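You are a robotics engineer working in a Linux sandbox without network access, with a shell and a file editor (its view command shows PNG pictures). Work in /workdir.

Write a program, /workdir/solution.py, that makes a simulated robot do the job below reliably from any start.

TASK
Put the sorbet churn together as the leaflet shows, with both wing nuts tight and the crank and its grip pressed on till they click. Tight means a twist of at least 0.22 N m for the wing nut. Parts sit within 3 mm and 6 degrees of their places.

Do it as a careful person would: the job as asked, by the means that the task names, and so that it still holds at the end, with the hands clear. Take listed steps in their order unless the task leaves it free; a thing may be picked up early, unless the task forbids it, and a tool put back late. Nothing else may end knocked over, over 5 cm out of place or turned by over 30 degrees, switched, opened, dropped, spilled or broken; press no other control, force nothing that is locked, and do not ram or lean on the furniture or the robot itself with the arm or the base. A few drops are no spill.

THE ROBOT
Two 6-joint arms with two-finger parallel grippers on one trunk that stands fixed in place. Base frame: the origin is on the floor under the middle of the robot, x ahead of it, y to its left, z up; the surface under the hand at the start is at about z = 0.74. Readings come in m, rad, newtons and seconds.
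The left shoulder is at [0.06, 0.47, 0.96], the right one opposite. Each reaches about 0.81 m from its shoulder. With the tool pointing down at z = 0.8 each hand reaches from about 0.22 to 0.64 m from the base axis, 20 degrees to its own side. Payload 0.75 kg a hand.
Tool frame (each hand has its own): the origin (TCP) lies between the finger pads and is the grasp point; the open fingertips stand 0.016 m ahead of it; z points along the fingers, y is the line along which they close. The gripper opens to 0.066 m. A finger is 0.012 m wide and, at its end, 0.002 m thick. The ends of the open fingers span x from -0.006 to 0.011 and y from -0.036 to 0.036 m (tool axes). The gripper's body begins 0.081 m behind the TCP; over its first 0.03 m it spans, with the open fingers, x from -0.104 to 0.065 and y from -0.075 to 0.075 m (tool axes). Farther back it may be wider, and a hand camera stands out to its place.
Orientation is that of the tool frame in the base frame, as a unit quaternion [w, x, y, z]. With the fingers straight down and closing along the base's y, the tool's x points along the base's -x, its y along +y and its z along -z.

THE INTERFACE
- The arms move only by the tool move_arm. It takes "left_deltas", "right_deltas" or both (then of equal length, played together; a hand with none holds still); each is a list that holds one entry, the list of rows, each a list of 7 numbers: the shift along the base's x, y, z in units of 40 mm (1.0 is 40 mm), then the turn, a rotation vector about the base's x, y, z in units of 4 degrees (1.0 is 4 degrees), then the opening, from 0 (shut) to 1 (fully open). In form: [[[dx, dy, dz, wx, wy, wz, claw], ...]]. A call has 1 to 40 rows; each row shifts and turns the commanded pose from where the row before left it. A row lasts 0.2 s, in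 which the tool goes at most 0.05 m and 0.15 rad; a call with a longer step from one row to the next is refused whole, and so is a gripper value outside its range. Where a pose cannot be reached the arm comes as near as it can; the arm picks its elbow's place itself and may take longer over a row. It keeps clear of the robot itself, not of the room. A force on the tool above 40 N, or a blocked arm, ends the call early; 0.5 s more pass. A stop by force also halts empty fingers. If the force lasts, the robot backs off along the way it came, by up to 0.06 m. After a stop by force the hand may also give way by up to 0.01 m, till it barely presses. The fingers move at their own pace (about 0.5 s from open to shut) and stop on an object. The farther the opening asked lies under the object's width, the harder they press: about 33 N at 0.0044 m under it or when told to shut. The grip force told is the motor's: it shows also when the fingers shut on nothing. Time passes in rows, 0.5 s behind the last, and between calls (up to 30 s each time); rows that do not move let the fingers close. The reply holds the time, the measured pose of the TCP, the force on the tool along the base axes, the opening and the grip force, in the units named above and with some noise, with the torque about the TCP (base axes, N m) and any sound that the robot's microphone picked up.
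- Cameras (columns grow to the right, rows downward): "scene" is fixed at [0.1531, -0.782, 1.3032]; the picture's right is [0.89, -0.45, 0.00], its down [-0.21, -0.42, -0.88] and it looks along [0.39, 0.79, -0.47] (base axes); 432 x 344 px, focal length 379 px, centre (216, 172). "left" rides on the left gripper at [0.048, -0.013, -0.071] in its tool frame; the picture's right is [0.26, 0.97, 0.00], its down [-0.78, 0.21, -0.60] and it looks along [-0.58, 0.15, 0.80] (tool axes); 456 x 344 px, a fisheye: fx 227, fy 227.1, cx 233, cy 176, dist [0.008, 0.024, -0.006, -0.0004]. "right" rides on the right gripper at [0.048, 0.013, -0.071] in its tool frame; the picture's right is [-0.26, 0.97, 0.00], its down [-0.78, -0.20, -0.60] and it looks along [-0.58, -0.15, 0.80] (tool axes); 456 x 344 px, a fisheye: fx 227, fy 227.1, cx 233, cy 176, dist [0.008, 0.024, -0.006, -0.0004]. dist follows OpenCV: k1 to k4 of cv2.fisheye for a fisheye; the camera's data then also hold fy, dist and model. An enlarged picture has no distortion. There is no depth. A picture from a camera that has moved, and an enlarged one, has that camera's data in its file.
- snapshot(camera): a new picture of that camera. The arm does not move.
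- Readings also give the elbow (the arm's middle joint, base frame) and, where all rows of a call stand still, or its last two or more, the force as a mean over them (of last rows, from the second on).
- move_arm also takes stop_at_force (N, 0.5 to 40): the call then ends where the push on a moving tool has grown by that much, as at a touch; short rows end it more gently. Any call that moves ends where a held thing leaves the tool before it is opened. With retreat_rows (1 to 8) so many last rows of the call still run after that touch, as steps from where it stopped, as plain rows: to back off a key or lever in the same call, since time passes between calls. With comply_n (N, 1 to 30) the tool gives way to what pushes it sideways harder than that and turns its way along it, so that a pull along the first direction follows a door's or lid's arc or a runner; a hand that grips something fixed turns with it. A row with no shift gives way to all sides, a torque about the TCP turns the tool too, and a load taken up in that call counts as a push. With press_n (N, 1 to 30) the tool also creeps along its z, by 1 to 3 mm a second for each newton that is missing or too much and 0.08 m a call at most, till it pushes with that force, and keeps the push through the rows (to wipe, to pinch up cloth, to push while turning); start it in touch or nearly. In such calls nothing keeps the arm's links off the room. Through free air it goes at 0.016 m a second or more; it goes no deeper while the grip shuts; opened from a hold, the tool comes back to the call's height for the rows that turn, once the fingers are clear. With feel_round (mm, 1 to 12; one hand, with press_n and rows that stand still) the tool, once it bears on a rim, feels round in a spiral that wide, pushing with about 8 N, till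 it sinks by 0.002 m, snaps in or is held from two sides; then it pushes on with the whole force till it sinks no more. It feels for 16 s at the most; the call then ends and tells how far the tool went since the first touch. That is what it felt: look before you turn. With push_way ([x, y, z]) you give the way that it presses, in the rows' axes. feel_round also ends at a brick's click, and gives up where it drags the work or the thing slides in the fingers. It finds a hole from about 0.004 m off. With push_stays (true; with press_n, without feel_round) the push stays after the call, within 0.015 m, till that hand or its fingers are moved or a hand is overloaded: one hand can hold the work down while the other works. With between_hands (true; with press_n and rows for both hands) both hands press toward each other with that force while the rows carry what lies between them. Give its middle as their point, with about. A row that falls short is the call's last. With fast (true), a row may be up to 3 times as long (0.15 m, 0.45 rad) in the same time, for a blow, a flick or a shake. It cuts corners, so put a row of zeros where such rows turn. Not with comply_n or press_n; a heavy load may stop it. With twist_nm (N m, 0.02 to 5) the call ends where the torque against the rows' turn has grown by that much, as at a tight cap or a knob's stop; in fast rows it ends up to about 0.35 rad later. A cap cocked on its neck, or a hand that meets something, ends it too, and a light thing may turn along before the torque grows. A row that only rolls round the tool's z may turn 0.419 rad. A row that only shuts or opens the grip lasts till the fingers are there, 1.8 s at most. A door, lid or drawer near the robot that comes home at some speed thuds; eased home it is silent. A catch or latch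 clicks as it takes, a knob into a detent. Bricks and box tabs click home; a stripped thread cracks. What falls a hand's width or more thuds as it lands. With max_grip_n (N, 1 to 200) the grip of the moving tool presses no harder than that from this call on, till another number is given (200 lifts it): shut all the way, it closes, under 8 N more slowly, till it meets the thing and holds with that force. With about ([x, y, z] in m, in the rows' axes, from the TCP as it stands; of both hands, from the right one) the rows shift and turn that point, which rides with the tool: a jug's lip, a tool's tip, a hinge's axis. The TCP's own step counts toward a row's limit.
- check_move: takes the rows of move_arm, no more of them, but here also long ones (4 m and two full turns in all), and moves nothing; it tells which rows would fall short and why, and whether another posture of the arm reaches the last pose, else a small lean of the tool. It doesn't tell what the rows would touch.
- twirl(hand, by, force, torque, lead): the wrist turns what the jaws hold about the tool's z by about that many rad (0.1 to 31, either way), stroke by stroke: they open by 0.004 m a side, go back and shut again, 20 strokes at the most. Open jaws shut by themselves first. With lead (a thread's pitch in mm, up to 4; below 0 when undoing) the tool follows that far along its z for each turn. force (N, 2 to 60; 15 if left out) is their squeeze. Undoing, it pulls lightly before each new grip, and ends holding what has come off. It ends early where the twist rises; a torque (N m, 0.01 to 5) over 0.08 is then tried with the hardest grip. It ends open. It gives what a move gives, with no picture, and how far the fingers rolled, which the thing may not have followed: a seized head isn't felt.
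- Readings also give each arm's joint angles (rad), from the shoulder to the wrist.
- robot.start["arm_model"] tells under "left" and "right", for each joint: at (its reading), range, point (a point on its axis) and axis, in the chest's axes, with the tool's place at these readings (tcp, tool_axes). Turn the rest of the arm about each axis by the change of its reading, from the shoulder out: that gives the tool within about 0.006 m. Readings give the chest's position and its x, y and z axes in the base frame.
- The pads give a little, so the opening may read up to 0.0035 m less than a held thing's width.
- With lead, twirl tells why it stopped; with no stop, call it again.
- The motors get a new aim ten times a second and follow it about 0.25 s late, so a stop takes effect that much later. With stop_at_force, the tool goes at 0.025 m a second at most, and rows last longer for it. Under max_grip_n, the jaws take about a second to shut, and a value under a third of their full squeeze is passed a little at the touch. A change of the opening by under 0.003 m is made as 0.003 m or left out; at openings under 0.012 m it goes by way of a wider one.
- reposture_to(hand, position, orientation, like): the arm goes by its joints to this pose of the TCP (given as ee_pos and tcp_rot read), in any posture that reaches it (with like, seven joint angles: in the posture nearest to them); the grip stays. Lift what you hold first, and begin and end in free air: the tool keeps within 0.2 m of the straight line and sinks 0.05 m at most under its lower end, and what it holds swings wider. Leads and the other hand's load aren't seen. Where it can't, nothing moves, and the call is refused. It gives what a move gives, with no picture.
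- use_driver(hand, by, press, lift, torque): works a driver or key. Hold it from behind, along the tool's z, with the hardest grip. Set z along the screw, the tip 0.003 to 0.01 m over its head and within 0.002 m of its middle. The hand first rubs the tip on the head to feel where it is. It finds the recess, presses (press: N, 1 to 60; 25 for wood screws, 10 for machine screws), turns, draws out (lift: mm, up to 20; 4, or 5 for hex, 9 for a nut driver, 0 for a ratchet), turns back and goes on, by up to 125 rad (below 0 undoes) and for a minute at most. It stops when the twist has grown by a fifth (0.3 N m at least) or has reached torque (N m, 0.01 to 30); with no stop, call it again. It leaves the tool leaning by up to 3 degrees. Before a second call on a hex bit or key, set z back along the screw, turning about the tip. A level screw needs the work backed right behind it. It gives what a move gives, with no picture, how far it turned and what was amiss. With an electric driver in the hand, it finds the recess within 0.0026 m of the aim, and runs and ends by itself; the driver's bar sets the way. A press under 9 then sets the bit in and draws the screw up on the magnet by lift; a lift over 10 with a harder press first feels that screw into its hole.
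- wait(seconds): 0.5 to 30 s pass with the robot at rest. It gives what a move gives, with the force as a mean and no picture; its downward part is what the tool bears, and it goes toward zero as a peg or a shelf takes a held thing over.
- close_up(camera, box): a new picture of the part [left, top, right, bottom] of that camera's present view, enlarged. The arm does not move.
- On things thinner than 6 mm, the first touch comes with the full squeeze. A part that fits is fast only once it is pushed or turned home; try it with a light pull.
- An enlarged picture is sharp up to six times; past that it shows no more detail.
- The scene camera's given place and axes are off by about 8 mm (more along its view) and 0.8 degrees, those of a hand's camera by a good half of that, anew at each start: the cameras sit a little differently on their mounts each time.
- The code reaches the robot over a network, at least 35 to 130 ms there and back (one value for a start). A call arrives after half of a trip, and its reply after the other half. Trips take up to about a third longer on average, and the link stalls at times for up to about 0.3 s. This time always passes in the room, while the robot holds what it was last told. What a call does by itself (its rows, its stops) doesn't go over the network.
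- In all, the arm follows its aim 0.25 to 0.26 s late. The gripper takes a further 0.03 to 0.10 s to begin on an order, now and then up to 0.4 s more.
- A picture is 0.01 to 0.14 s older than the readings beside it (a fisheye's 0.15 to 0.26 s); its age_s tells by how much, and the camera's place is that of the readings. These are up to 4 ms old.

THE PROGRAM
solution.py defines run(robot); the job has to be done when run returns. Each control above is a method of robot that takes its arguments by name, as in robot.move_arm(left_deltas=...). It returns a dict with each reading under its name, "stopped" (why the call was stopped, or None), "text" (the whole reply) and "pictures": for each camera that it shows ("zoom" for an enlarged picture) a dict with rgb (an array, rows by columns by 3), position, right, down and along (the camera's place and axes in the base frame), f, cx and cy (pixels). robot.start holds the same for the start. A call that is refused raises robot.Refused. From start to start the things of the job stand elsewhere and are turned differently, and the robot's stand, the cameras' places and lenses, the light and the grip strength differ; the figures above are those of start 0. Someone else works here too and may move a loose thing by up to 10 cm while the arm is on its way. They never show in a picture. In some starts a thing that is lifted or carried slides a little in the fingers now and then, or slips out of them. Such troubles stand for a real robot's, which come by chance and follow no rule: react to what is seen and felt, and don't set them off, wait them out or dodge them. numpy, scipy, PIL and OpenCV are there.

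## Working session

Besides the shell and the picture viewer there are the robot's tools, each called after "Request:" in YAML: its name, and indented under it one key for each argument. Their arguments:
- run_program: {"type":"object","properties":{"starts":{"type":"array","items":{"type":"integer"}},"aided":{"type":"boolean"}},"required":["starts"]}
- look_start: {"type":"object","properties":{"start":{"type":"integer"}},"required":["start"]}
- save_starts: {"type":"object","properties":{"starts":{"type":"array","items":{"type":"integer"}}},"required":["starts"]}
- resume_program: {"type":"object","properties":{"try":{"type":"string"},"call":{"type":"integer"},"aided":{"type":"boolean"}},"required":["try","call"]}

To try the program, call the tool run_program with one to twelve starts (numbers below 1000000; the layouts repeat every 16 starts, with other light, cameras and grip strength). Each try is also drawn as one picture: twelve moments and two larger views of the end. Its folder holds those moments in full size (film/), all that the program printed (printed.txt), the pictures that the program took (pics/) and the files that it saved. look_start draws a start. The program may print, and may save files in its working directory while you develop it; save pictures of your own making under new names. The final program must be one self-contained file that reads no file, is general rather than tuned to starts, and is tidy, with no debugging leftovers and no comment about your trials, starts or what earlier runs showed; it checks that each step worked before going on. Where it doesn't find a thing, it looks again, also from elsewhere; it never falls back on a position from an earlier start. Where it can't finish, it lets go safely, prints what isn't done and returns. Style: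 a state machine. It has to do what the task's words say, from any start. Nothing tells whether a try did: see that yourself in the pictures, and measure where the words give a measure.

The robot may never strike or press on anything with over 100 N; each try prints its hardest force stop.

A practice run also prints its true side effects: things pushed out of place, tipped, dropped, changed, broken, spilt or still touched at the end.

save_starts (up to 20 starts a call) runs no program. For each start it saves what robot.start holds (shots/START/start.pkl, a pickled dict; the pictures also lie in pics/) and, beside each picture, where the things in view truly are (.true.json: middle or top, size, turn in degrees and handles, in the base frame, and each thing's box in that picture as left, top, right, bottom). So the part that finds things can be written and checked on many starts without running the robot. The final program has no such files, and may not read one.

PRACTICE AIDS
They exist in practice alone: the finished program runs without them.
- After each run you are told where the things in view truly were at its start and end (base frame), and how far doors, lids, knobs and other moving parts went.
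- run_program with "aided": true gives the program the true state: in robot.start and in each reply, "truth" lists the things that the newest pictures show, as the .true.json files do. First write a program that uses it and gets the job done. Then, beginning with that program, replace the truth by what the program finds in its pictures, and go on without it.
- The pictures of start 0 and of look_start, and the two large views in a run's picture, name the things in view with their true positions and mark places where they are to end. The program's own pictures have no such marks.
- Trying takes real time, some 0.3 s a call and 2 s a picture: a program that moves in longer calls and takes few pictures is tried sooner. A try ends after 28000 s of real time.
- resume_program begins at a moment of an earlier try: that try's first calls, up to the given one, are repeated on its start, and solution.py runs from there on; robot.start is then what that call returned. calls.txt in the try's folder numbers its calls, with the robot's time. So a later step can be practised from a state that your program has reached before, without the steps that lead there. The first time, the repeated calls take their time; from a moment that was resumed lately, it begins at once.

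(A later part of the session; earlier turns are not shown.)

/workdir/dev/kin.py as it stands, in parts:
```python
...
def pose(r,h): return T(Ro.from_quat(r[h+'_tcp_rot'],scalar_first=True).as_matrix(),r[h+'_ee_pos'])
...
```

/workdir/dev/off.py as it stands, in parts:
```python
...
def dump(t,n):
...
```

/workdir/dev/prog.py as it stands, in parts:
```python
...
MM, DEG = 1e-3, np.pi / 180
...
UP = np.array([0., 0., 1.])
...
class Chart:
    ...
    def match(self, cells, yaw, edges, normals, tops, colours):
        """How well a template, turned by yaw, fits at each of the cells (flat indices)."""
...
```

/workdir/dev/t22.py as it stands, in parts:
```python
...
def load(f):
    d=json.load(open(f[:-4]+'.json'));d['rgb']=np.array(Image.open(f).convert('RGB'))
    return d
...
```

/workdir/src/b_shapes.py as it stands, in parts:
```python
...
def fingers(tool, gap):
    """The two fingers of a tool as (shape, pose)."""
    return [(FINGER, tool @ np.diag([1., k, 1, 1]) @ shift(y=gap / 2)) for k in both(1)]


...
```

```bash
cd /workdir; cat > /tmp/n2.py <<'E'
import pickle,json,glob,numpy as np
s=pickle.load(open('/workdir/shots/0/start.pkl','rb'))
for j in s['arm_model']['right']['joints'] if 'joints' in s['arm_model']['right'] else s['arm_model']['right']: print(j)
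E
python3 /tmp/n2.py | cut -c1-200; cat dev/sim.py | head -60; cat dev/simall.sh
```

```text
at
range
point
axis
slides
tcp
tool_axes
# planning-only simulation on the 16 layouts
exec(open('/workdir/dev/off.py').read())
import json,time,traceback
TN={'churn tub':'tub','churn can':'can','cold pack':'pack','dasher':'dasher','can lid':'lid','churn bridge':'bridge','brass bush':'bush','wing nut':'nut','crank':'crank','crank grip':'grip'}
def things(s):
    D={}
    for c in('scene','left','right'):
        for t in json.load(open(f'/workdir/shots/{s}/pics/000_{c}.true.json'))['things']: D[t['name']+str(t['centre'])]=t
    return list(D.values())
class Rb:
    def __init__(s,n): s.start=pickle.load(open(f'/workdir/shots/{n}/start.pkl','rb'))
def play(s,aims,**o): s.aim=aims[-1];s.read=aims[-1] if not s.load or s.load.part.name!='tub' else aims[-1]; s.gap=s.claw*OPEN if s.claw else s.want;s.force=np.zeros(3);return {'stopped':None,'text':''}
Arm.play=play
Arm.follow=lambda s,path,speed,**o: s.play(s.reading(path[-1:]))
Arm.is_free=lambda s:None
Arm.spin=lambda s,a:None
_take=Handler.take
def take(s,arm,part,grasp,width): arm.want=width;_take(s,arm,part,grasp,width)
Handler.take=take
Handler.sight=lambda *a,**k:None
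Handler.feel=lambda *a,**k:None
Churn.gauge_load=lambda *a,**k:True
def draw_(s,hand,grasp,poses):
    arm=s.use(hand);s.take(arm,s.tub,grasp,.011);arm.play(poses[-1:]@grasp);s.release(arm);s.tub.put(poses[-1]);s.aim(arm,s.tub.middle,.3,np.array([-.4,-.4*SIDE[hand],1]));LOG.append(f'draw{hand[0]}{len(poses)}e{inverse(hand,poses@grasp)[:,2].min():.2f}')
Handler.draw=draw_
def build(n,rng):
    job=Job(Rb(n));b=job.churn
    for t in things(n):
        nm=TN.get(t['name'])
        if not nm: continue
        K=KINDS[nm];y=t['yaw']*DEG;rest=K.usual[0]
        if nm=='crank': rest=K.usual[rng.integers(1,3)] if t['tilt']>45 else K.usual[0]
        if nm=='pack': y-=np.pi/2
        if nm=='dasher': y+=-np.pi/2-heading(rest[:,2])
        if nm in('grip','crank'): y=rng.uniform(0,7)
        P=turn('z',y)@rest;m=move(P,K.shape.middle);P=shift(t['centre'][0]-m[0],t['centre'][1]-m[1],TABLE)@P
        [p for p in b.named(nm) if p.pose is None][0].put(P)
    fp=np.concatenate([p.skin for p in b.standing()]);b.front=min(fp[:,0].min()-.02,.335);x,y=np.moveaxis(Room.PLACES,-1,0)
    far=max(fp[fp[:,1]<-.03,0].max()+.02,b.front+.42)
    un=np.uint8(((abs(x-b.front-.2)<.115)&(abs(y-min(-.555,fp[:,1].min()-.125))<.1))|((x>far)&(abs(y+.2)<.24))|(x>b.front+.56)|(y<-.72))
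    b.ground=b.with_robot(TABLE-.002+un*np.minimum(.02+1.6*cv2.distanceTransform(un,cv2.DIST_L2,3)*Room.STEP,.27))
    b.bare=(un==0)&(x>b.front)&(y<fp[:,1].max()+.02)
    for p in b.missing(): p.fitted=True;p.put(shift(5,5,0))
    b.parts=[p for p in b.parts if not p.fitted]
    b.surveyed=True;job.state='choose';return job
def SQ(c,P): return min((frame(turn('z',heading(c.tub.pose[:,0])+a)[:3,:3],P[:3,3]) for a in both(np.pi/2)),key=lambda M:norm(move(M,(PIN,0,0))-SHOULDER['right']))
def let_go(s):
    arm=s.churn.arms[s.move.hand];s.churn.release(arm);s.move.part.put(s.move.pose);s.move.part.fitted=True;s.move.part.name=='crank' and s.move.part.put(SQ(s.churn,s.move.part.pose));return 'choose'
def ins(s):
    arm=s.churn.arms[s.move.hand];c=s.churn;s.move=s.move._replace(pose=c.choose_seat(arm));c.hover(arm,raised(s.move.pose@inv(arm.load.pose),SEATS[s.move.part.name].entry*MM+CLEAR));arm.line(s.move.pose@inv(arm.load.pose));return let_go(s)
Job.insert=ins
if __name__=='__main__':
  for n in ([int(a) for a in sys.argv[1:]] or range(16)):
    job=build(n%16,np.random.default_rng(n));LOG=[];t=time.process_time()
    try:
        for _ in range(150):
            if job.state=='finish': break
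            if job.state=='pick':
                m=job.move;LOG.append(f"{m.part.name[:2]}{m.hand[0].upper()}{slant(-(m.part.pose@m.grasp)[:3,2])/DEG:.0f}{'>' if m.is_goal else '_'}{slant(-(m.pose@m.grasp)[:3,2])/DEG:.0f}")
            job.state=getattr(job,job.state)()
cd /workdir; o=${1:-0}
(python3 dev/sim.py $(seq $o $((o+7))) > v/s1.txt 2>&1 &  python3 dev/sim.py $(seq $((o+8)) $((o+15))) > v/s2.txt 2>&1; wait); cat v/s1.txt v/s2.txt | cut -c1-330
```

```bash
cd /workdir; sed -n 1053,1300p runs/044_start37/log.txt | grep -v "^ *miss" | sed "s/\['stops so far[^']*'\]//; s/ sd\[[^]]*\]//; s/  */ /g" | awk '/ fit/{n++; if($4>"q0.3"||1){split($0,a," "); if(a[2]!=last){printf "\n%s",substr($0,1,120); last=a[2]} else printf " %s",a[4]}; next}{printf "\n%s",substr($0,1,150)}' | cut -c1-330
```

```text
== pick dasher left cost3.4 lean1/90 [713.6 344. ]->[ 420.6 -103.6] #543 cpu97
#544 t709 move l n14 d[ 165.3 231.3 -302.1] p[540.7 395.7 814. ] F[-13.2, 2.7, 2.6] T0.02 q-0.13 gap29.3 
#545 t710 wait r {'seconds': 0.5} n1 d[0 0 0] p[ 484. -113. 965.6] F[2.0, 2.7, 1.4] T-0.05 q0.73 gap65.9 
 fit405 #546 dasher q0.45 n241 d[ 1.2 -0.6 -1.5 -0.9 -0.2 -0.6] at[714.9 343.4 745.3] y72.2
#547 t712 move l n2 d[ 7.9 1.7 -21.9] p[548.9 397.5 792.2] F[-14.1, 1.9, 2.9] T-0.06 q-0.15 gap29.3 
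#548 t713 move l n2 d[ 0.3 1.5 -16.9] p[549.5 398.8 774.8] F[-14.4, 1.8, 2.9] T0.08 q-0.15 gap29.3 
#549 t714 move l n1 d[ -3.2 -1.1 -12.2] p[550.9 398.8 766.3] F[-2.4, 0.3, 3.4] T-0.02 q-0.16 gap29.3 
#550 t714 move l n1 d[-1.2 -0.5 -8.5] p[548.1 400.2 756.7] F[-3.2, 1.1, 4.5] T0.05 q-0.14 gap29.3 
#551 t715 move l n1 d[-0.6 -2.3 3.9] p[548.5 399.3 756.4] F[8.0, -0.5, 1.8] T-0.04 q-0.15 gap29.3 
#552 t716 move l n1 d[0. 0. 0.] p[548.5 399. 756.5] F[7.5, 0.0, 0.5] T0.03 q-0.16 gap12.9 
#553 t719 move l n14 d[ 2.4 -0.1 195.5] p[548.5 397.5 936.5] F[0.7, -0.1, -8.8] T-0.02 q-0.15 gap12.9 
#554 t721 move l {'max_grip_n': 18} n5 d[0. 0. 0.] p[549.2 397.4 940.4] F[-2.9, 0.1, -8.4] T0.01 q-0.15 gap13.1 
#555 t723 move l {'max_grip_n': 12} n5 d[0. 0. 0.] p[549.3 397.3 940.9] F[6.8, -1.0, -4.9] T0.01 q-0.15 gap13.5 
#556 t724 move l {'max_grip_n': 8} n5 d[0. 0. 0.] p[549.6 397.4 941.2] F[9.0, -0.6, -2.6] T0.0 q-0.15 gap13.5 
#557 t726 move l {'max_grip_n': 6} n5 d[0. 0. 0.] p[549.7 397.3 941.7] F[9.1, -1.0, -3.7] T-0.01 q-0.15 gap13.5 
#558 t727 move l {'max_grip_n': 4} n5 d[0. 0. 0.] p[549.7 397.1 942. ] F[8.6, -2.3, -2.7] T-0.03 q-0.15 gap13.5 
#559 t729 move l {'max_grip_n': 200} n5 d[0. 0. 0.] p[550. 397. 942.3] F[11.2, -1.3, -1.6] T0.0 q-0.15 gap12.9 
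#560 t730 wait r {'seconds': 0.5} n1 d[0 0 0] p[ 484.1 -113.2 965.6] F[1.1, 1.2, 0.2] T-0.01 q0.73 gap65.9 
 fit406 #561 dasher q0.08 n275 d[ 5. -2.1 -0.5 -1.2 -2.2 0.4] at[559.3 391.5 761.8] y72.1 q0.07 q0.10 q0.07 q0.07 q0.10 q0.06 q0.05 q0.07 q0.07 q0.08 q0.13 q0.04 q0.04 q0.06 q0.20 q0.11 q0.18 q0.04 q0.03 q0.05 q0.25 q0.20 q0.35 q0.03 q0.05 q0.04 q0.34 q0.21 q0.32 q0.03 q0.04 q0.03 q0.29 q0.18 q0.27 q0.03 q0.04 q0.02 q0.28 q0.14 
== insert #561 cpu101
#562 t738 move r n19 d[ -92.4 -262. 145.9] p[ 398.1 -375.2 1127.5] F[10.5, -1.1, 1.0] T-0.24 q-0.24 gap65.9 
#563 t743 move l n22 d[-135.5 -486.4 134. ] p[ 419.8 -90.5 1064.8] F[1.8, -2.9, -4.1] T0.29 q1.15 gap12.9 
#564 t745 move l {'max_grip_n': 18} n5 d[0. 0. 0.] p[ 419.4 -91. 1067.3] F[-1.0, 3.4, -4.9] T-0.21 q1.16 gap13.1 
#565 t746 move l {'max_grip_n': 12} n5 d[0. 0. 0.] p[ 418.7 -91.7 1066.6] F[1.6, -0.9, -3.9] T0.0 q1.15 gap13.5 
#566 t748 move l {'max_grip_n': 8} n5 d[0. 0. 0.] p[ 418.6 -91.5 1067.7] F[1.0, -1.0, -3.8] T-0.12 q1.15 gap13.5 
#567 t749 move l {'max_grip_n': 6} n5 d[0. 0. 0.] p[ 419.3 -91.4 1069.1] F[2.5, -5.6, -0.2] T0.31 q1.17 gap13.5 
#568 t751 move l {'max_grip_n': 4} n5 d[0. 0. 0.] p[ 419.2 -91.4 1069.4] F[3.4, -6.3, -1.7] T0.3 q1.17 gap13.5 
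#569 t752 move l {'max_grip_n': 200} n5 d[0. 0. 0.] p[ 418.5 -92. 1069.2] F[0.4, -1.7, -3.4] T0.2 q1.16 gap12.9 
#570 t754 wait r {'seconds': 0.5} n1 d[0 0 0] p[ 396.7 -375.2 1128.8] F[6.3, -0.8, -0.3] T-0.08 q-0.24 gap65.9 
 fit451 #571 dasher q0.22 n244 d[12. -2.5 -2.1 -1.1 -4. -4.2] at[ 433.7 -105.8 895.1] y55.1 q0.20 q0.21 q0.19 q0.24 q0.28 q0.21 q0.21 q0.17 q0.23 q0.24 q0.24 q0.18 q0.16 q0.21 q0.25 q0.24 q0.23 q0.18 q0.19 q0.20 q0.24 q0.27 q0.23 q0.19 q0.20 q0.19 q0.42 q0.30 q0.28 q0.17 q0.17 q0.12 q0.43 q0.42 q0.42 q0.16 q0.17 q0.20 q0.28 q0.2
#572 t760 move l n14 d[ 1. 1.1 -2.8] p[ 418.8 -91.2 1083.6] F[2.0, -1.3, 2.0] T-0.36 q-1.47 gap12.9 
#573 t762 move l {'max_grip_n': 18} n5 d[0. 0. 0.] p[ 419.6 -90.5 1082.4] F[0.4, -0.9, 3.0] T-0.37 q-1.48 gap13.1 
#574 t763 move l {'max_grip_n': 12} n5 d[0. 0. 0.] p[ 419.2 -90.4 1080.9] F[-4.4, 4.5, 0.2] T0.36 q-1.47 gap13.5 
#575 t765 move l {'max_grip_n': 8} n5 d[0. 0. 0.] p[ 420.1 -90. 1080.1] F[-4.3, 4.9, 0.8] T0.24 q-1.46 gap13.5 
#576 t766 move l {'max_grip_n': 6} n5 d[0. 0. 0.] p[ 420.1 -90. 1079.7] F[-3.1, 4.7, 0.9] T0.19 q-1.46 gap13.5 
#577 t768 move l {'max_grip_n': 4} n5 d[0. 0. 0.] p[ 420.2 -90.1 1079.7] F[-3.4, 5.2, 0.1] T0.16 q-1.46 gap13.5 
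#578 t770 move l {'max_grip_n': 200} n5 d[0. 0. 0.] p[ 420.2 -90.3 1080.1] F[0.2, 0.4, 0.0] T0.11 q-1.47 gap12.9 
#579 t771 wait r {'seconds': 0.5} n1 d[0 0 0] p[ 396. -375.1 1129.9] F[4.0, -0.6, -0.2] T-0.02 q-0.24 gap65.9 
 fit496 #580 dasher q0.32 n218 d[ -2.9 -14.4 -0.8 -5.9 0.7 2.2] at[ 419.6 -119.1 903.9] y32.1 q0.30 q0.29 q0.32 q0.32 q0.30 q0.17 q0.31 q0.18 q0.32 q0.32 q0.25 q0.14 q0.16 q0.18 q0.27 q0.24 q0.24 q0.17 q0.21 q0.17 q0.29 q0.29 q0.28 q0.19 q0.18 q0.18 q0.43 q0.30 q0.29 q0.18 q0.18 q0.17 q0.43 q0.42 q0.42 q0.15 q0.18 q0.18 q0.43 q0
#581 t776 move l n6 d[-4.7 -1.2 8. ] p[ 415.8 -88.3 1085.2] F[-12.7, 17.1, -7.6] T0.11 q-0.53 gap12.9 
#582 t777 move l {'max_grip_n': 18} n5 d[0. 0. 0.] p[ 416.1 -88.3 1084.8] F[-9.5, 13.2, -5.6] T0.13 q-0.53 gap13.1 
#583 t779 move l {'max_grip_n': 12} n5 d[0. 0. 0.] p[ 414.6 -89.2 1084.8] F[-12.4, 12.7, -5.3] T0.11 q-0.54 gap13.5 
#584 t780 move l {'max_grip_n': 8} n5 d[0. 0. 0.] p[ 415.1 -89.3 1084.9] F[-11.4, 16.6, -7.3] T0.13 q-0.54 gap13.5 
#585 t782 move l {'max_grip_n': 6} n5 d[0. 0. 0.] p[ 415.8 -89. 1084.7] F[-7.4, 10.5, -5.3] T0.09 q-0.53 gap13.5 
#586 t784 move l {'max_grip_n': 4} n5 d[0. 0. 0.] p[ 415.8 -89.1 1084.7] F[-7.4, 10.2, -3.6] T0.1 q-0.53 gap13.5 
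#587 t785 move l {'max_grip_n': 200} n5 d[0. 0. 0.] p[ 415.1 -89.3 1084.8] F[-12.9, 16.0, -7.1] T0.18 q-0.53 gap12.9 
#588 t786 wait r {'seconds': 0.5} n1 d[0 0 0] p[ 395.7 -375.2 1130.4] F[0.9, 0.1, -0.4] T0.0 q-0.24 gap65.9 
 fit541 #589 dasher q0.25 n285 d[ 5.1 -12.8 0. -4.9 -1.8 2. ] at[ 423.6 -115.5 908.5] y31.3 q0.27 q0.21 q0.28 q0.31 q0.30 q0.28 q0.26 q0.23 q0.46 q0.46 q0.31 q0.26 q0.27 q0.24 q0.46 q0.46 q0.47 q0.27 q0.28 q0.26 q0.46 q0.27 q0.32 q0.26 q0.29 q0.23 q0.26 q0.22 q0.22 q0.26 q0.29 q0.25 q0.20 q0.21 q0.21 q0.24 q0.25 q0.24 q0.18 q0.1
 TROUBLE insert the dasher cannot be brought to its place as it is held
== recover #589 cpu111
#590 t791 move l n2 d[ 0.2 -0. 19.5] p[ 414.9 -89.5 1104.8] F[-13.4, 18.0, -8.1] T0.13 q-0.49 gap12.9 
#591 t792 wait r {'seconds': 0.5} n1 d[0 0 0] p[ 395.7 -375.1 1130.7] F[2.0, -0.2, 0.6] T-0.01 q-0.24 gap65.9 
 fit586 #592 dasher q0.46 n325 d[ 0.3 0.7 -0.2 0.2 -0.1 -0.2] at[ 430.9 -143.6 934. ] y28.8 q0.46 q0.46
== put_back #592 cpu111
#593 t796 move r n14 d[-194. -296.6 9.8] p[ 202.5 -670.7 1139.2] F[1.1, -2.5, -5.7] T0.02 q-0.02 gap65.9 
 TROUBLE put_back there is no place to set the dasher down
== recover #593 cpu111
 fit589 #594 dasher q0.45 n324 d[-0. -0.1 -0. -0. -0.1 -0.5] at[ 431. -143.5 934. ] y28.7 q0.45 q0.45
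== insert #594 cpu112
#595 t800 move r n14 d[196.8 293.7 -25.9] p[ 396.1 -377.1 1118.7] F[-0.5, -1.0, 3.9] T0.31 q-0.24 gap65.9 
#596 t801 move l n2 d[ 1.1 4. -11.6] p[ 416.9 -89.8 1078.5] F[14.5, -18.4, 0.0] T-0.12 q-0.81 gap12.9 
```

```bash
cd /workdir; python3 - <<'E'
import pickle
s=pickle.load(open('/workdir/shots/0/start.pkl','rb'));print(s['arm_model']['right']['range'])
E
cat > /tmp/d.py <<'E'
exec(open('/workdir/dev/off.py').read())
import re,glob
for r in sorted(glob.glob('/workdir/runs/044_*'))+sorted(glob.glob('/workdir/runs/042_*')):
    L=open(r+'/log.txt').read().split('\n');out=[]
    for i,l in enumerate(L):
        if "'max_grip_n': 200" in l:
            fits=[]
            for k in L[i+1:i+60]:
                m=re.match(r'\s+fit(\d+) #(\d+) dasher q([\d.]+)',k)
                if m: fits.append((float(m[3]),int(m[1])))
                elif fits: break
            if not fits: out.append('-');continue
            q,n=max(fits);name,guess,cov,pose,pics,others=dump(r.split('/')[-1],n)
            tool=pics[0].fingers[1][1]
            a=np.arctan2(pose[:3,2]@np.cross(tool[:3,1],UP),pose[2,2])/DEG;b=np.arctan2(-tool[:3,2]@np.cross(tool[:3,1],UP),-tool[2,2])/DEG
            out.append(f'(q{q} tool{b:.0f} dasher{a:.0f} n{len(fits)})')
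    print(r[-11:],*out)
E
python3 /tmp/d.py
```

```text
[[-3.05433, 3.05433], [-1.81514, 1.22173], [0.0, 0.0], [0.03491, 3.10669], [-3.05433, 3.05433], [-1.8326, 2.19911], [-3.05433, 3.05433]]
044_start32 (q0.37 tool-1 dasher-8 n45) (q0.41 tool-65 dasher-7 n45)
044_start33 (q0.45 tool-1 dasher-20 n45) (q0.57 tool64 dasher23 n45) (q0.55 tool73 dasher19 n45)
044_start34 (q0.43 tool-1 dasher-4 n45) (q0.5 tool-57 dasher-22 n45)
044_start36 (q0.4 tool-0 dasher-11 n45) (q0.36 tool-55 dasher-9 n45)
044_start37 (q0.35 tool-0 dasher-23 n45) (q0.43 tool-69 dasher-31 n45) (q0.43 tool-75 dasher-31 n45) (q0.47 tool-57 dasher-14 n45) (q0.5 tool-66 dasher-22 n45) (q0.45 tool-75 dasher-31 n45)
044_start38 (q0.45 tool-0 dasher-2 n3) (q0.48 tool-59 dasher-16 n45)
044_start39 (q0.42 tool-0 dasher-9 n45) (q0.42 tool-57 dasher-20 n45)
044_start40 (q0.42 tool-0 dasher-16 n45) (q0.38 tool-55 dasher-17 n45)
044_start44 (q0.39 tool-1 dasher-18 n45) (q0.39 tool-58 dasher-21 n45) (q0.49 tool-68 dasher-21 n45)
044_start45 (q0.41 tool-1 dasher-9 n45) (q0.47 tool-52 dasher-14 n45)
044_start46 (q0.44 tool-1 dasher-13 n45) (q0.47 tool-58 dasher-14 n45)
044_start47 (q0.37 tool-0 dasher-15 n45) (q0.41 tool-56 dasher-22 n45) (q0.49 tool-71 dasher-11 n3)
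042_start17 (q0.37 tool-1 dasher-15 n45) (q0.44 tool-62 dasher-11 n3)
042_start19 (q0.53 tool-1 dasher-25 n45) (q0.45 tool-52 dasher-25 n45) (q0.49 tool-64 dasher-22 n45)
042_start20 (q0.45 tool-1 dasher2 n3) (q0.48 tool-52 dasher-7 n3)
042_start21 (q0.43 tool-1 dasher-10 n45) (q0.51 tool-61 dasher-13 n45)
042_start24
042_start25 (q0.47 tool-1 dasher-3 n3) (q0.48 tool-53 dasher-13 n45)
042_start26 (q0.44 tool-1 dasher-6 n45) (q0.47 tool-55 dasher-13 n45)
042_start27 (q0.48 tool-1 dasher-4 n45) (q0.52 tool-52 dasher-10 n45)
042_start28 (q0.38 tool-1 dasher-8 n45) (q0.45 tool-53 dasher-16 n45)
042_start29 (q0.34 tool-1 dasher-13 n45) (q0.43 tool-49 dasher-20 n45) (q0.37 tool-62 dasher-21 n45)
042_start30 (q0.47 tool-1 dasher-3 n45) (q0.43 tool-52 dasher-9 n45)
042_start31 (q0.41 tool0 dasher-11 n45) (q0.46 tool-55 dasher-8 n3)
```

```bash
cd /workdir; grep -h "^== pick" runs/04[24]_*/log.txt | awk '{split(substr($6,5),a,"/"); if(a[1]>=40) print}' | grep -v "grip right cost4.3" | cut -c1-110; grep -H "TROUBLE" runs/044_*/log.txt | grep -v "start37\|start46\|grip is not where" | sed 's/runs.044_start//; s/.log.txt: *TROUBLE//' | sort | uniq -c
```

```text
== pick crank right cost6.5 lean45/45 [ 561.  -378.8]->[ 306.  -323.6] #1065 cpu138
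== pick pack left cost8.5 lean41/50 [285.7  51.8]->[446.7  50. ] #499 cpu82
== pick grip right cost3.7 lean47/40 [ 309.4 -339.3]->[ 328.9 -144.1] #1170 cpu167
== pick grip right cost5.7 lean47/40 [ 309.7 -338.5]->[ 328.9 -144.1] #1225 cpu180
== pick grip right cost5.7 lean47/40 [ 309.7 -338.5]->[ 328.9 -144.1] #1226 cpu187
== pick crank right cost6.6 lean46/45 [ 350.1 -292.7]->[ 402.  -323.6] #1136 cpu148
== pick grip right cost3.3 lean47/40 [ 318.7 -357.6]->[ 332.4 -151.1] #1216 cpu161
== pick grip right cost3.3 lean47/40 [ 404.1 -373.7]->[ 328.2 -147.9] #1155 cpu151
== pick grip right cost3.4 lean42/45 [ 365.7 -423.2]->[ 318.3 -149.2] #994 cpu136
== pick crank right cost6.5 lean45/45 [ 487.8 -484.2]->[ 218.  -211.7] #1111 cpu149
== pick grip right cost3.4 lean47/40 [ 335.4 -349.6]->[ 321.1 -113.3] #1129 cpu171
== pick crank right cost6.5 lean45/45 [ 456.2 -406.5]->[ 420.3 -476.8] #1133 cpu138
== pick grip right cost5.5 lean47/40 [ 215.5 -321. ]->[ 325.9 -147.5] #1268 cpu179
== pick grip right cost5.5 lean47/40 [ 215.5 -321. ]->[ 325.9 -147.5] #1270 cpu184
== pick grip right cost5.5 lean47/40 [ 215.5 -321. ]->[ 325.9 -147.5] #1271 cpu191
== pick grip right cost7.5 lean40/6 [ 235.4 -435.7]->[ 578.  -537.3] #1211 cpu157
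== pick grip right cost3.4 lean47/40 [ 575.5 -538. ]->[ 327.4 -147.2] #1232 cpu157
== pick pack left cost3.2 lean40/40 [414.  165.2]->[429.  -38.8] #427 cpu96
== pick pack right cost3.8 lean40/40 [ 690.2 -181.9]->[ 492.1 -111.3] #540 cpu106
== pick bridge left cost3.7 lean40/40 [530.1 278. ]->[ 424.3 -106.6] #691 cpu130
== pick crank right cost6.8 lean40/50 [ 502.5 -237. ]->[ 362.  -339.6] #1131 cpu169
== pick grip right cost3.4 lean47/40 [ 361.6 -473.3]->[ 369.9 -152.3] #1301 cpu218
== pick crank right cost6.7 lean41/50 [ 546.7 -454.2]->[ 580.3 -599.2] #1323 cpu170
== pick grip right cost3.5 lean42/45 [ 622.9 -414.8]->[ 324.5 -144.9] #1422 cpu195
== pick bridge left cost3.5 lean40/40 [530.9 230.5]->[ 420.4 -104.3] #709 cpu127
== pick crank right cost7.0 lean40/50 [ 494.9 -426.7]->[ 572.3 -511.2] #996 cpu154
== pick grip right cost3.4 lean47/40 [ 281.2 -419.4]->[ 323.3 -143.6] #1081 cpu170
== pick grip right cost3.5 lean47/40 [ 402.1 -452.7]->[ 322.3 -150.2] #954 cpu160
== pick crank right cost6.4 lean44/45 [ 485.1 -482.2]->[ 495.7 -494. ] #1159 cpu161
== pick pack right cost3.2 lean40/40 [ 616.8 -195.3]->[437.4 -68.4] #517 cpu105
== pick grip right cost3.4 lean42/45 [ 399.9 -382.4]->[ 314.  -116.8] #1159 cpu172
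== pick grip right cost3.5 lean47/40 [ 624.4 -524.9]->[ 325.2 -150.7] #1091 cpu160
== pick grip right cost3.5 lean42/45 [ 623.8 -527. ]->[ 325.2 -150.7] #1099 cpu160
== pick grip right cost3.5 lean42/45 [ 624.4 -525. ]->[ 325.2 -150.7] #1115 cpu162
== pick grip right cost3.5 lean47/40 [ 624.4 -525.5]->[ 325.2 -150.7] #1131 cpu164
== pick grip right cost3.5 lean47/40 [ 624.6 -524.7]->[ 325.2 -150.7] #1147 cpu166
== pick grip right cost3.5 lean42/45 [ 624.4 -524.9]->[ 325.2 -150.7] #1163 cpu168
== pick grip right cost3.5 lean42/45 [ 624.2 -524.9]->[ 325.2 -150.7] #1179 cpu170
      1 32 check the grip is beside its place
      1 32 check the pack is beside its place
      1 32 click the crank has missed its seat
      2 32 insert the crank does not sit in the fingers as it should
      2 33 check the pack is beside its place
      1 33 pick the bridge has slipped out of the fingers
      1 33 pick the can has slipped out of the fingers
      1 33 pick the can is not where it was
      1 33 recover the bridge is not where it was
      1 33 recover the can is not where it was
      3 34 check the pack is beside its place
      1 34 draw_tub the tub is not to be seen
      3 34 insert the can does not go in
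      1 34 pick the lid is not where it was
      1 36 pick the can is not where it was
      1 39 check the pack is beside its place
      2 44 check the pack is beside its place
      2 45 check the pack is beside its place
      1 47 pick something is in the way of the right hand
      1 47 pick the lid is not where it was
```

```bash
cd /workdir; python3 - <<'E'
import re,glob,collections,numpy as np
C=collections.defaultdict(list)
for r in glob.glob('/workdir/runs/04[24]_*/log.txt'):
    last={}
    for l in open(r):
        m=re.match(r'\s+fit(\d+) #(\d+) (\w+) q([\d.]+) n(\d+)',l)
        if m and float(m[4])>.33: C[m[3]].append(int(m[5]))
for k,v in C.items(): print(k,len(v),sorted(v)[:25],np.quantile(v,[.02,.05,.5]))
E
```

```text
tub 4365 [153, 163, 195, 199, 201, 201, 201, 201, 201, 202, 202, 202, 202, 202, 203, 203, 203, 203, 204, 209, 214, 214, 215, 216, 218] [241. 257. 340.]
pack 1313 [18, 57, 93, 139, 142, 162, 165, 168, 170, 170, 171, 171, 172, 173, 175, 177, 203, 207, 213, 223, 225, 225, 225, 228, 228] [229.24 253.   364.  ]
can 342 [155, 159, 160, 166, 168, 169, 169, 174, 174, 174, 174, 176, 177, 177, 178, 179, 180, 183, 185, 193, 197, 198, 199, 201, 209] [173.1 183.1 399.5]
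lid 214 [251, 251, 251, 273, 274, 275, 284, 285, 289, 293, 293, 296, 296, 298, 298, 301, 306, 307, 308, 308, 308, 310, 319, 321, 350] [274.26 294.95 440.  ]
bridge 311 [10, 10, 14, 17, 18, 71, 80, 240, 248, 253, 262, 262, 263, 264, 264, 276, 281, 282, 283, 284, 293, 303, 305, 305, 308] [112.  278.5 430. ]
dasher 1096 [12, 12, 15, 15, 15, 17, 18, 19, 20, 20, 21, 25, 25, 25, 25, 27, 27, 34, 35, 37, 38, 38, 39, 39, 41] [ 38.9  78.  267. ]
crank 423 [60, 63, 66, 109, 111, 112, 113, 114, 119, 135, 136, 136, 136, 137, 138, 138, 167, 175, 192, 202, 203, 204, 208, 222, 222] [126.04 204.4  398.  ]
grip 261 [73, 87, 105, 108, 110, 112, 113, 115, 115, 117, 118, 118, 120, 122, 124, 124, 125, 125, 125, 127, 127, 127, 128, 129, 129] [112.2 122.  159. ]
bush 166 [124, 127, 140, 140, 141, 141, 141, 142, 143, 143, 143, 143, 144, 144, 145, 145, 146, 148, 148, 149, 151, 152, 157, 157, 159] [140.3 143.  211. ]
nut 953 [148, 152, 157, 157, 157, 160, 161, 161, 161, 162, 162, 162, 163, 163, 164, 165, 165, 165, 166, 166, 166, 166, 166, 166, 167] [166.  185.2 245. ]
whole 3289 [18, 20, 24, 27, 27, 29, 30, 32, 32, 33, 39, 39, 39, 39, 40, 41, 42, 44, 46, 48, 49, 51, 52, 54, 59] [ 95.  148.4 352. ]
```

```bash
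cd /workdir; cat > dev/cl.sh <<'E'
# cl.sh run from to : compact log lines from..to
sed -n "$2,$3p" /workdir/runs/$1/log.txt | grep -v " wait " | sed "s/\['stops so far[^']*'\]//; s/, 'stops so far[^']*'//; s/ sd\[[^]]*\]//; s/ want.*//; s/  */ /g; s/\[ /[/g; s/ \]/]/g; s/ move / /; s/, / /g; s/ cpu.*//; s/ T[-0-9.]* / /" | awk '/^ fit/{split($0,a," "); if(a[2] a[3]!=last){printf "\n%s",substr($0,1,125); last=a[2] a[3]} else printf " %s",a[4]; next}/^ miss/{printf "%s",$0;next}{last=""; printf "\n%s",$0}END{print ""}' | cut -c1-${W:-200}
E
grep -n "TROUBLE\|^== pick can\|^== draw" runs/044_start34/log.txt | cut -c1-120;  grep -n "TROUBLE\|^== pick [cg]r" runs/044_start32/log.txt | cut -c1-120
```

```text
286:== draw_tub #117 cpu47
287:== pick can right cost3.0 lean0/0 [293.1 -95.5]->[ 306. -358.] #117 cpu48
316:== draw_tub #138 cpu49
346:== draw_tub #159 cpu58
378:== draw_tub #181 cpu65
408:== draw_tub #202 cpu68
548:  TROUBLE draw_tub the tub is not to be seen
551:== pick can right cost0.0 lean0/0 [ 307.1 -359. ]->[375.5 -93.7] #265 cpu74
607:  TROUBLE insert the can does not go in
640:  TROUBLE insert the can does not go in
714:  TROUBLE insert the can does not go in
748:== pick can right cost0.0 lean0/0 [ 307.4 -358.9]->[369.1 -87.9] #384 cpu81
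975:  TROUBLE check the pack is beside its place
1238:  TROUBLE check the pack is beside its place
1316:  TROUBLE check the pack is beside its place
1587:  TROUBLE pick the lid is not where it was
914:  TROUBLE check the pack is beside its place
2074:== pick crank right cost9.6 lean0/0 [ 617. -245.]->[ 501.  -237.7] #1105 cpu167
2117:== pick crank right cost6.8 lean40/50 [ 502.5 -237. ]->[ 362.  -339.6] #1131 cpu169
2152:== pick crank right cost0.3 lean10/9 [ 362.2 -340.2]->[ 423.9 -104.9] #1153 cpu170
2269:  TROUBLE click the crank has missed its seat
2302:  TROUBLE insert the crank does not sit in the fingers as it should
2332:  TROUBLE insert the crank does not sit in the fingers as it should
2395:== pick crank right cost0.2 lean5/7 [ 464.1 -367.5]->[ 424.6 -110.5] #1215 cpu196
2519:== pick grip right cost6.2 lean6/6 [ 453.2 -326.6]->[ 362.  -473.3] #1280 cpu218
2552:== pick grip right cost3.4 lean47/40 [ 361.6 -473.3]->[ 369.9 -152.3] #1301 cpu218
2639:  TROUBLE check the grip is beside its place
```

```bash
cd /workdir; sh dev/cl.sh 044_start34 515 645
```

```text
 fit270 #259 whole q0.47 n274 d[0. -0.1 0. -0.1 0. 9.] at[368.7 -88.8 740.] y-37.1 q0.49 q0.33 q0.28 q0.48 q0.48 q0.49
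#260 t394 l n5 d[-34.8 39.7 79.7] p[276. 22.7 1133.2] F[1.7 -2.1 -6.0] q0.81 gap27.1 
 fit277 #262 whole q0.45 n276 d[-6.7 5.1 -0.1 0. -0. 1.] at[368.8 -88.6 739.9] y143.2 q0.46 q0.28 q0.25 q0.47 q0.47 q0.46 q0.32 q0.25 q0.47 q0.46 q0.48
#263 t398 l n2 d[21. -8.7 -52.7] p[293.7 19.7 1096.3] F[0.6 -1.4 4.5] q0.83 gap27.1 
 fit289 #265 whole q0.48 n265 d[-7.2 5.5 -0.3 0. 0.1 0.8] at[368.3 -88.2 739.7] y142.9 q0.47 q0.28 q0.19 q0.47 q0.46 q0.46 q0.35 q0.26 q0.47 q0.46 q0.47
 TROUBLE draw_tub the tub is not to be seen
== recover #265
== choose #265
== pick can right cost0.0 lean0/0 [307.1 -359.]->[375.5 -93.7] #265
#266 t403 r n13 d[114.4 275.5 -232.9] p[315.4 -401.2 919.2] F[1.4 -1.5 5.4] q-0.08 gap19.1 
 fit301 #268 can q0.69 n409 d[-0.3 -0.9 -0.1 0. 0.1 0.] at[306.8 -359.9 740.] y-30.0
#269 t405 r n2 d[1.9 0.4 -20.6] p[317.4 -400.9 899.4] F[1.7 -0.4 5.4] q-0.08 gap19.1  miss[0.1 0.1 -1.1 -0. -0.2 -0.]
#270 t406 r n2 d[-0.1 -0.1 -17.9] p[317.6 -401. 880.9] F[2.2 1.1 4.3] q-0.08 gap19.1  miss[0. 0. 0.5 -0.1 -0.2 -0.1]
#271 t407 r n1 d[-0.1 -0.1 -10.4] p[316.6 -402. 871.] F[1.4 0.2 6.2] q-0.07 gap19.1  miss[1.1 0.9 -0.6 0.2 0.1 0.3]
#272 t408 r n1 d[0.9 1.3 -7.5] p[318.4 -401. 864.] F[1.6 -0.2 6.1] q-0.07 gap19.1  miss[-0.6 -0.2 -0.6 -0.1 0.4 0.1]
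#273 t409 r n1 d[0. 0. 0.] p[317.9 -400.4 863.2] F[-2.2 -1.1 6.1] q-0.07 gap3.2 
#274 t411 r n6 d[4.1 1.4 62.4] p[316.9 -400.1 915.6] F[1.9 -0.1 -10.7] q-0.08 gap3.2  miss[0.6 0.2 2.4 0.2 -0.5 -0.5]
 fit302 #276 can q0.62 n330 d[-1.9 -1.9 -0.2 -0.6 0.2 1.5] at[303.8 -361.1 792.2] y-28.3
== insert #276
#277 t414 l n8 d[39.5 171.1 45.6] p[336.7 188.4 1136.7] F[10.6 -3.3 4.0] q-0.28 gap27.1 
#278 t418 r n16 d[72.5 267.9 114.5] p[394. -134.8 1032.1] F[-11.8 -11.9 -7.9] q0.36 gap3.2 
 fit303 #280 whole q0.48 n202 d[-1.3 1.4 -2.8 0.7 0.4 0.5] at[374.2 -92.3 742.5] y142.7
 fit304 #282 whole q0.55 n336 d[-6.5 5.2 -3.7 2.3 2.5 1.] at[369. -88.6 741.6] y143.2
 fit305 #282 can q0.60 n502 d[-1. 0.2 3.8 -1.1 -1.9 2.7] at[377.2 -96.4 910.1] y-20.5
#283 t422 r n2 d[-0.4 -7.3 1.4] p[395.9 -136.6 1023.] F[16.5 15.2 2.6] q0.39 gap3.2  miss[-1.7 -0.6 0.4 0.1 0.2 0.3]
#284 t423 r n1 d[-2.2 -0.5 0.8] p[393.7 -136.6 1023.2] F[15.2 15.8 2.2] q0.38 gap3.2  miss[0.5 -0.6 0.2 -0.3 -0.1 -0.1]
#285 t424 r n1 d[1.6 1. 0.9] p[395. -137.9 1024.6] F[-3.2 -3.6 -9.2] q0.38 gap3.2  miss[-0.8 0.7 -1.2 0. 0.3 -0.]
 fit306 #287 whole q0.44 n83 d[-0.6 -0.4 -5.9 0.1 -0.1 0.5] at[374.9 -94.1 739.5] y142.7
 fit307 #288 whole q0.54 n341 d[-6.6 4.8 -3.9 2.2 2.5 0.9] at[368.9 -88.9 741.5] y143.1
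 fit308 #288 can q0.59 n500 d[-0.2 -0.3 0.6 0.3 0. 0.3] at[376.6 -94.8 905.] y-22.5
#289 t426 r n1 d[-1.4 2. -21.8] p[393.3 -137.5 1017.] F[1.6 1.7 2.8] q0.39 gap3.2  miss[0.9 1.1 1. 0.2 0. 0.1]
#290 t426 r n1 d[2.5 1.1 4.1] p[394.1 -136.8 1016.1] F[-12.3 -12.1 -7.9] q0.39 gap3.2  miss[0.1 0.4 1.9 0.3 -0.3 0.1]
#291 t427 r n1 d[-1.1 -0.3 9.6] p[395.1 -135.5 1016.5] F[13.4 11.5 1.3] q0.39 gap3.2  miss[-0.9 -0.9 1.5 0.1 -0. -0.]
#292 t428 r n1 d[-1.6 -2.4 6.2] p[394.1 -136.5 1021.8] F[16.0 13.1 0.9] q0.39 gap3.2  miss[0.1 0.1 -3.8 -0.4 0.4 -0.1]
#293 t429 r n1 d[1.4 1.3 -17.9] p[392.9 -136.8 1016.8] F[-3.9 -4.8 -1.1] q0.39 gap3.2  miss[1.3 0.4 1.2 -0. -0.1 -0.1]
#294 t430 r n1 d[2.9 0.8 4.4] p[394.4 -135.5 1017.4] F[-13.3 -12.0 -7.9] q0.39 gap3.2  miss[-0.2 -0.9 0.6 0.1 -0.2 -0.]
#295 t431 r n2 d[-1.4 -2.7 -9.] p[394.8 -136.2 1001.6] F[12.3 13.0 1.8] q0.39 gap3.2  miss[-0.5 -0.2 -0.6 0.3 -0.1 -0.1]
#296 t432 r n2 d[-0.9 0.5 -21.5] p[394.1 -135.5 981.9] F[11.3 11.9 1.1] q0.38 gap3.2  miss[0.3 -0.8 -0.9 -0.2 -0.1 0.]
#297 t433 r n5 d[0.6 -1.6 -55.1] p[392.8 -137. 938.1] F[0.6 1.3 2.8] q0.37 gap3.2  miss[1.8 0.8 -0. -0.1 -0.2 -0.3]
#298 t434 r n2 d[1.6 0.4 -30.1] p[392. -135.8 909.1] F[0.6 2.4 3.5] q0.38 gap3.2  miss[2.9 -0.4 -1. -0.3 0.5 -0.]
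#299 t435 r n1 d[5.2 -1.2 -10.9] p[392.8 -134.7 897.4] F[-4.4 -2.6 5.2] q0.37 gap3.2  miss[2.2 -1.4 -0.3 -0.1 -0.3 -0.2]
#300 t436 r n1 d[1.8 -2.7 -7.2] p[393.7 -134.1 897.2] F[-0.4 3.4 15.8] q0.37 gap3.2  miss[1.3 -2. -6.1 -0.2 -0.1 -0.2]
#301 t452 r {'press_n': 10 'push_way': [0 0 -1] 'feel_round': 4} n5 d[0. 0. 0.] p[395.1 -130. 896.2] F[-13.3 -8.9 9.3] q0.40 gap2.9 ['the right tool went since the first touch: [0.0015 0.0039 -0.0009]
#302 t454 r n2 d[0. 0. 4.9] p[395.2 -129.8 896.3] F[-12.6 -9.4 3.0] q0.40 gap2.9 
 TROUBLE insert the can does not go in
== recover #302
#303 t456 r n10 d[0.4 0.8 140.8] p[399.7 -131.2 1017.5] F[0.2 0.9 -8.9] q0.41 gap2.9  miss[-5.2 1.1 -1.2 -0. 0.4 0.]
 fit309 #305 can q0.62 n325 d[2.9 0.4 -3.6 1. 0.9 -2.9] at[385.8 -87.6 894.] y-26.7
== insert #305
#306 t458 r n1 d[-10.6 -1.4 20.2] p[391.8 -132.4 1037.1] F[2.8 2.3 -7.8] q0.36 gap2.9 
 fit310 #308 whole q0.46 n105 d[-0.1 0.6 -2.9 0.4 -0.1 0.1] at[375.4 -93.1 742.5] y142.3
 fit311 #309 whole q0.55 n337 d[-7.7 5.7 -6.6 2.5 2.7 0.9] at[367.8 -88. 738.7] y143.0
 fit312 #309 can q0.60 n491 d[-1.5 -0.2 3.9 -1. -1.8 3.1] at[373.7 -93.1 916.5] y-19.7
#310 t461 r n2 d[4.1 -6. -17.6] p[396. -138.2 1023.9] F[16.7 15.9 2.6] q0.38 gap2.9  miss[-1.5 1.4 -1.4 -0.2 0.1 -0.]
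#311 t462 r n1 d[-2.6 3.2 -5.] p[393.9 -136.7 1022.4] F[14.0 11.1 1.5] q0.39 gap2.9  miss[0.6 -0.1 0.1 -0.2 0.1 -0.]
 fit313 #313 whole q0.51 n77 d[-0.9 -0. -5. 0.2 0. 0.8] at[374.6 -93.7 740.3] y142.9
 fit314 #314 whole q0.54 n334 d[-7.8 5.7 -6.8 2.5 2.8 0.9] at[367.7 -88. 738.6] y143.0
 fit315 #314 can q0.59 n505 d[0.2 0.3 -0.3 0.2 0.1 -0.3] at[375.2 -92.8 903.] y-23.1
#315 t464 r n1 d[1.8 0.5 -14.5] p[394.3 -136.7 1019.1] F[-0.4 -0.1 2.3] q0.39 gap2.9  miss[0.1 -0. -1.1 0. -0.1 0.2]
#316 t465 r n2 d[-0.2 -0.3 -17.8] p[393.7 -136.7 1000.7] F[3.1 3.0 3.0] q0.38 gap2.9  miss[0.8 0.1 0.3 0.1 -0.1 0.]
#317 t466 r n2 d[1.8 -1.4 -20.1] p[394. -136.5 980.7] F[1.4 2.4 2.9] q0.37 gap2.9  miss[0.6 -0.1 0.3 -0. -0. -0.3]
#318 t468 r n5 d[0.1 -0.6 -42.7] p[392.8 -137.2 938.1] F[-0.1 1.8 2.9] q0.36 gap2.9  miss[2. 0.7 -0.1 -0.3 0.2 -0.4]
#319 t468 r n2 d[1.8 0.3 -30.2] p[393.1 -135.3 908.3] F[0.2 2.5 4.1] q0.37 gap2.9  miss[1.9 -1.1 -0.3 0.2 -0.5 -0.2]
#320 t469 r n1 d[1.8 -1.3 -11.3] p[393. -134.6 897.8] F[-0.5 2.2 3.2] q0.37 gap2.9  miss[2.1 -1.8 -0.8 -0.2 -0.1 -0.1]
#321 t470 r n1 d[2.1 -1.9 -6.8] p[393.3 -134.3 896.6] F[-1.6 2.7 15.3] q0.37 gap2.9  miss[1.9 -2.1 -5.6 -0.2 0.1 -0.3]
#322 t487 r {'press_n': 10 'push_way': [0 0 -1] 'feel_round': 4} n5 d[0. 0. 0.] p[394.9 -130.9 895.7] F[5.1 9.0 13.7] q0.38 gap2.7 ['the right tool went since the first touch: [0.0017 0.0033 -0.0009]'
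#323 t488 r n2 d[0. 0. 6.7] p[394.6 -131.9 895.5] F[1.7 6.8 0.1] q0.37 gap2.7 
 TROUBLE insert the can does not go in
== recover #323
#324 t490 r n10 d[0.4 0.8 141.4] p[400.3 -137. 1018.5] F[0.1 1.0 -9.2] q0.39 gap2.7  miss[-6.5 4.8 -2.2 0.2 0.2 1.2]
 fit316 #326 can q0.62 n327 d[2.7 0.3 -3.1 1.1 0.9 -2.6] at[386.4 -93.1 895.7] y-26.3
== insert #326
```

```bash
cd /workdir; sh dev/cl.sh 044_start32 2152 2335
```

```text
== pick crank right cost0.3 lean10/9 [362.2 -340.2]->[423.9 -104.9] #1153
#1154 t1457 r n15 d[-12.6 83.5 -15.9] p[363.7 -327. 814.1] F[9.0 5.0 -3.9] q-1.03 gap41.5 
 fit684 #1156 crank q0.63 n379 d[-1. -1.4 -1.4 -0.3 -0. -0.5] at[361.2 -341.6 741.2] y-90.7
#1157 t1459 r n2 d[-4.7 -13.6 -30.3] p[361.5 -337.9 792.1] F[0.4 1.3 4.5] q-0.97 gap41.5  miss[1.2 -0. 1. 0.1 -0.4 -0.2]
#1158 t1460 r n2 d[0.9 -0.2 -16.1] p[361.9 -339. 775.8] F[1.2 0.8 5.2] q-0.95 gap41.5  miss[0.7 1. 0.2 -0. 0.2 -0.2]
#1159 t1461 r n1 d[3.6 3. -9.6] p[361.7 -338.4 764.] F[-6.3 -3.5 4.1] q-0.95 gap41.5  miss[0.9 0.4 1. -0.1 -0.4 -0.]
#1160 t1462 r n1 d[0.2 0. -6.3] p[364.2 -338.1 757.6] F[-1.9 -1.4 4.2] q-0.93 gap41.5  miss[-1.7 0. 0.3 -0.2 0.3 0.1]
#1161 t1463 r n1 d[-2.5 -0.4 1.2] p[362.2 -338.2 757.6] F[-2.6 -1.5 1.3] q-0.93 gap41.5  miss[0.3 0.1 0.3 0.2 -0. 0.1]
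#1162 t1464 r n1 d[0. 0. 0.] p[361.7 -338.6 757.7] F[-6.0 -3.3 3.1] q-0.93 gap25.4 
#1163 t1465 r n6 d[5.3 3.1 63.5] p[363.7 -337.2 814.2] F[-0.1 0.4 -9.3] q-0.98 gap25.4  miss[-1.8 -1.2 -1.3 -0.2 0.6 -0.3]
 fit685 #1165 crank q0.60 n370 d[0.3 -0. 1.3 0.9 -1. 1.] at[362.5 -341.1 798.6] y-89.5
== insert #1165
#1166 t1474 r n35 d[59.7 232.6 167.9] p[427.4 -103.9 984.2] F[-9.8 -9.9 -3.4] q2.03 gap25.4 
 fit686 #1168 whole q0.49 n282 d[0.1 -0.5 1. 0.1 0.3 0.] at[423.7 -106.2 740.6] y-48.9
 fit687 #1169 whole q0.41 n424 d[0.7 1.1 -6.5 0.6 0.5 0.5] at[424.3 -104.7 733.] y-48.5
 fit688 #1169 crank q0.55 n709 d[-0.4 1.3 -0.7 0.9 -0.6 0.] at[425.8 -103.9 968.1] y102.3
 fit689 #1169 dasher q0.00 n0 d[0. 0. 0. 0. -0. 0.] at[424.1 -107. 761.9] y12.2 q0.42
#1170 t1478 r n2 d[-0.8 -9.1 19.3] p[430.6 -110. 993.] F[15.0 12.8 2.2] q1.99 gap25.4  miss[-2.5 -0.3 -7.5 -0.5 0.6 0.3]
#1171 t1479 r n1 d[-2.6 0.6 -17.1] p[427.9 -111. 987.3] F[3.7 2.3 3.2] q1.98 gap25.4  miss[0.2 0.7 -1.8 -0.1 0.1 0.1]
 fit691 #1173 whole q0.48 n304 d[-0.3 -0. 1.3 0.1 0.3 -0.1] at[423.3 -105.8 740.9] y-49.0
 fit692 #1174 whole q0.42 n403 d[0.5 1.7 -6.3 0.6 0.5 0.4] at[424.1 -104.1 733.3] y-48.5
 fit693 #1174 crank q0.55 n693 d[-0.3 -0.4 -0.6 -0.7 -0. 0.2] at[424.9 -110.1 970.7] y102.3
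 fit694 #1174 dasher q0.00 n0 d[0. 0. 0. 0. 0. 0.] at[423.7 -106.3 761.1] y12.2 q0.00 q0.00 q0.00 q0.00 q0.00 q0.00 q0.00 q0.00 q0.00 q0.00 q0.00 q0.00 q0.00 q0.00 q0.00 q0.00 q0.12 q0.10 q0.08 q0.03 
#1175 t1487 r n1 d[-1.1 -1.8 19.6] p[425.5 -110.1 993.8] F[6.8 7.0 -3.8] q1.98 gap25.4  miss[1.5 -1.1 1.3 0.1 -0.1 -0.3]
#1176 t1487 r n1 d[3.1 -0.2 4.3] p[427.7 -111.4 996.7] F[1.8 1.8 -5.6] q1.98 gap25.4  miss[-0.7 0.2 -1.6 -0. 0.1 -0.1]
#1177 t1488 r n1 d[-1.9 0.5 -3.7] p[427.8 -111.5 996.3] F[15.2 13.1 2.3] q1.98 gap25.4  miss[-0.8 0.3 -1.2 -0.2 0.3 0.]
#1178 t1489 r n1 d[-0. 1.3 -5.6] p[427.3 -111.2 995.5] F[0.2 -0.8 -3.4] q1.98 gap25.4  miss[-0.3 0. -0.3 -0.2 0.3 0.1]
#1179 t1490 r n1 d[0.2 0.2 -11.8] p[426.8 -110.9 991.4] F[-7.1 -6.4 -2.2] q1.98 gap25.4  miss[0.2 -0.3 0.7 0. -0.4 0.]
#1180 t1490 r n1 d[0.5 -0.6 -0.4] p[427.7 -110.1 986.7] F[8.2 6.4 4.1] q1.98 gap25.4  miss[-0.7 -1.1 -2.6 0.1 0.1 0.2]
== click #1180
#1181 t1492 r {'press_n': 7 'push_way': [0 0 -1]} n5 d[0. 0. 0.] p[428.2 -109.7 976.3] F[10.3 7.6 8.8] q1.98 gap25.4 
#1182 t1494 r {'press_n': 13 'push_way': [0 0 -1]} n5 d[0. 0. 0.] p[428.1 -109.5 976.1] F[5.9 4.1 14.7] q1.97 gap25.4 
#1183 t1495 r {'press_n': 18 'push_way': [0 0 -1]} n5 d[0. 0. 0.] p[428.2 -109.5 976.] F[3.2 0.1 19.8] q1.96 gap25.4 
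#1184 t1497 r {'press_n': 22 'push_way': [0 0 -1]} n5 d[0. 0. 0.] p[428.6 -109.3 975.8] F[1.6 -0.5 25.4] q1.96 gap25.4 
#1185 t1498 r {'press_n': 26 'push_way': [0 0 -1]} n5 d[0. 0. 0.] p[428.8 -108.6 972.7] F[0.2 -0.8 28.5] q1.95 gap25.7 
#1186 t1500 r {'press_n': 29 'push_way': [0 0 -1]} n5 d[0. 0. 0.] p[429.1 -106.6 962.6] F[0.7 0.0 19.7] q1.95 gap24.2 
#1187 t1501 r n2 d[0. 0. 9.1] p[426.6 -107.1 951.4] F[-6.8 -4.0 1.5] q1.95 gap21.7 
 TROUBLE click the crank has missed its seat
== recover #1187
#1188 t1503 r n7 d[-0. 0.1 77.1] p[427. -108.9 1006.] F[1.9 1.9 -6.7] q1.99 gap21.7  miss[-0.4 1.9 11.1 1.3 -0.9 -0.3]
 fit756 #1190 crank q0.36 n351 d[0.1 0.6 -0.6 -10. 0.6 -1.2] at[424.4 -107. 988.8] y101.2 q0.37 q0.26 q0.37 q0.24 q0.38 q0.22 q0.36 q0.29 q0.35 q0.29 q0.34 q0.30 q0.33 q0.26
== insert #1190
#1191 t1506 r n2 d[0.4 -7.5 2.5] p[429.7 -117.5 1013.1] F[14.4 9.3 2.4] q1.85 gap21.7 
 fit771 #1193 whole q0.45 n273 d[-0.4 -0.2 1.1 -0. 0.2 0.1] at[423.2 -106. 740.6] y-48.8
 fit772 #1194 whole q0.37 n415 d[0.7 1.5 -6.6 0.6 0.4 0.4] at[424.3 -104.3 733.] y-48.5 q0.38
 fit774 #1194 crank q0.30 n600 d[-2.6 -0.3 2.8 -1.8 1.7 -0.9] at[423.9 -112.6 999.3] y100.4 q0.29 q0.30 q0.29 q0.23 q0.25 q0.24
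 TROUBLE insert the crank does not sit in the fingers as it should
== recover #1194
 fit781 #1195 crank q0.36 n393 d[0.2 0. -0.6 -0.1 0.2 0.2] at[425.8 -111.5 996.] y101.6 q0.36 q0.37 q0.35 q0.37 q0.35 q0.34 q0.35 q0.35 q0.34 q0.34 q0.17 q0.31 q0.16 q0.32
== insert #1195
#1196 t1511 r n1 d[-2.2 2. -1.6] p[426.8 -114.9 1013.4] F[10.8 7.5 0.9] q1.85 gap21.7 
 fit796 #1198 whole q0.45 n281 d[-0.1 0.2 1.2 0. 0.2 -0.] at[423.5 -105.6 740.7] y-48.9
 fit797 #1199 whole q0.38 n428 d[0.7 1.6 -6.5 0.6 0.4 0.5] at[424.3 -104.2 733.1] y-48.5 q0.38
 fit799 #1199 crank q0.28 n583 d[-1.7 -1.1 3.3 -2.3 1.2 -0.9] at[422.1 -110.8 999.6] y101.4 q0.26 q0.28 q0.26 q0.27 q0.25 q0.26
 TROUBLE insert the crank does not sit in the fingers as it should
== recover #1199
 fit806 #1200 crank q0.37 n382 d[0.1 -0.1 -0.9 -0.4 -0.3 -0.] at[423.8 -109.6 995.5] y102.3 q0.39
```

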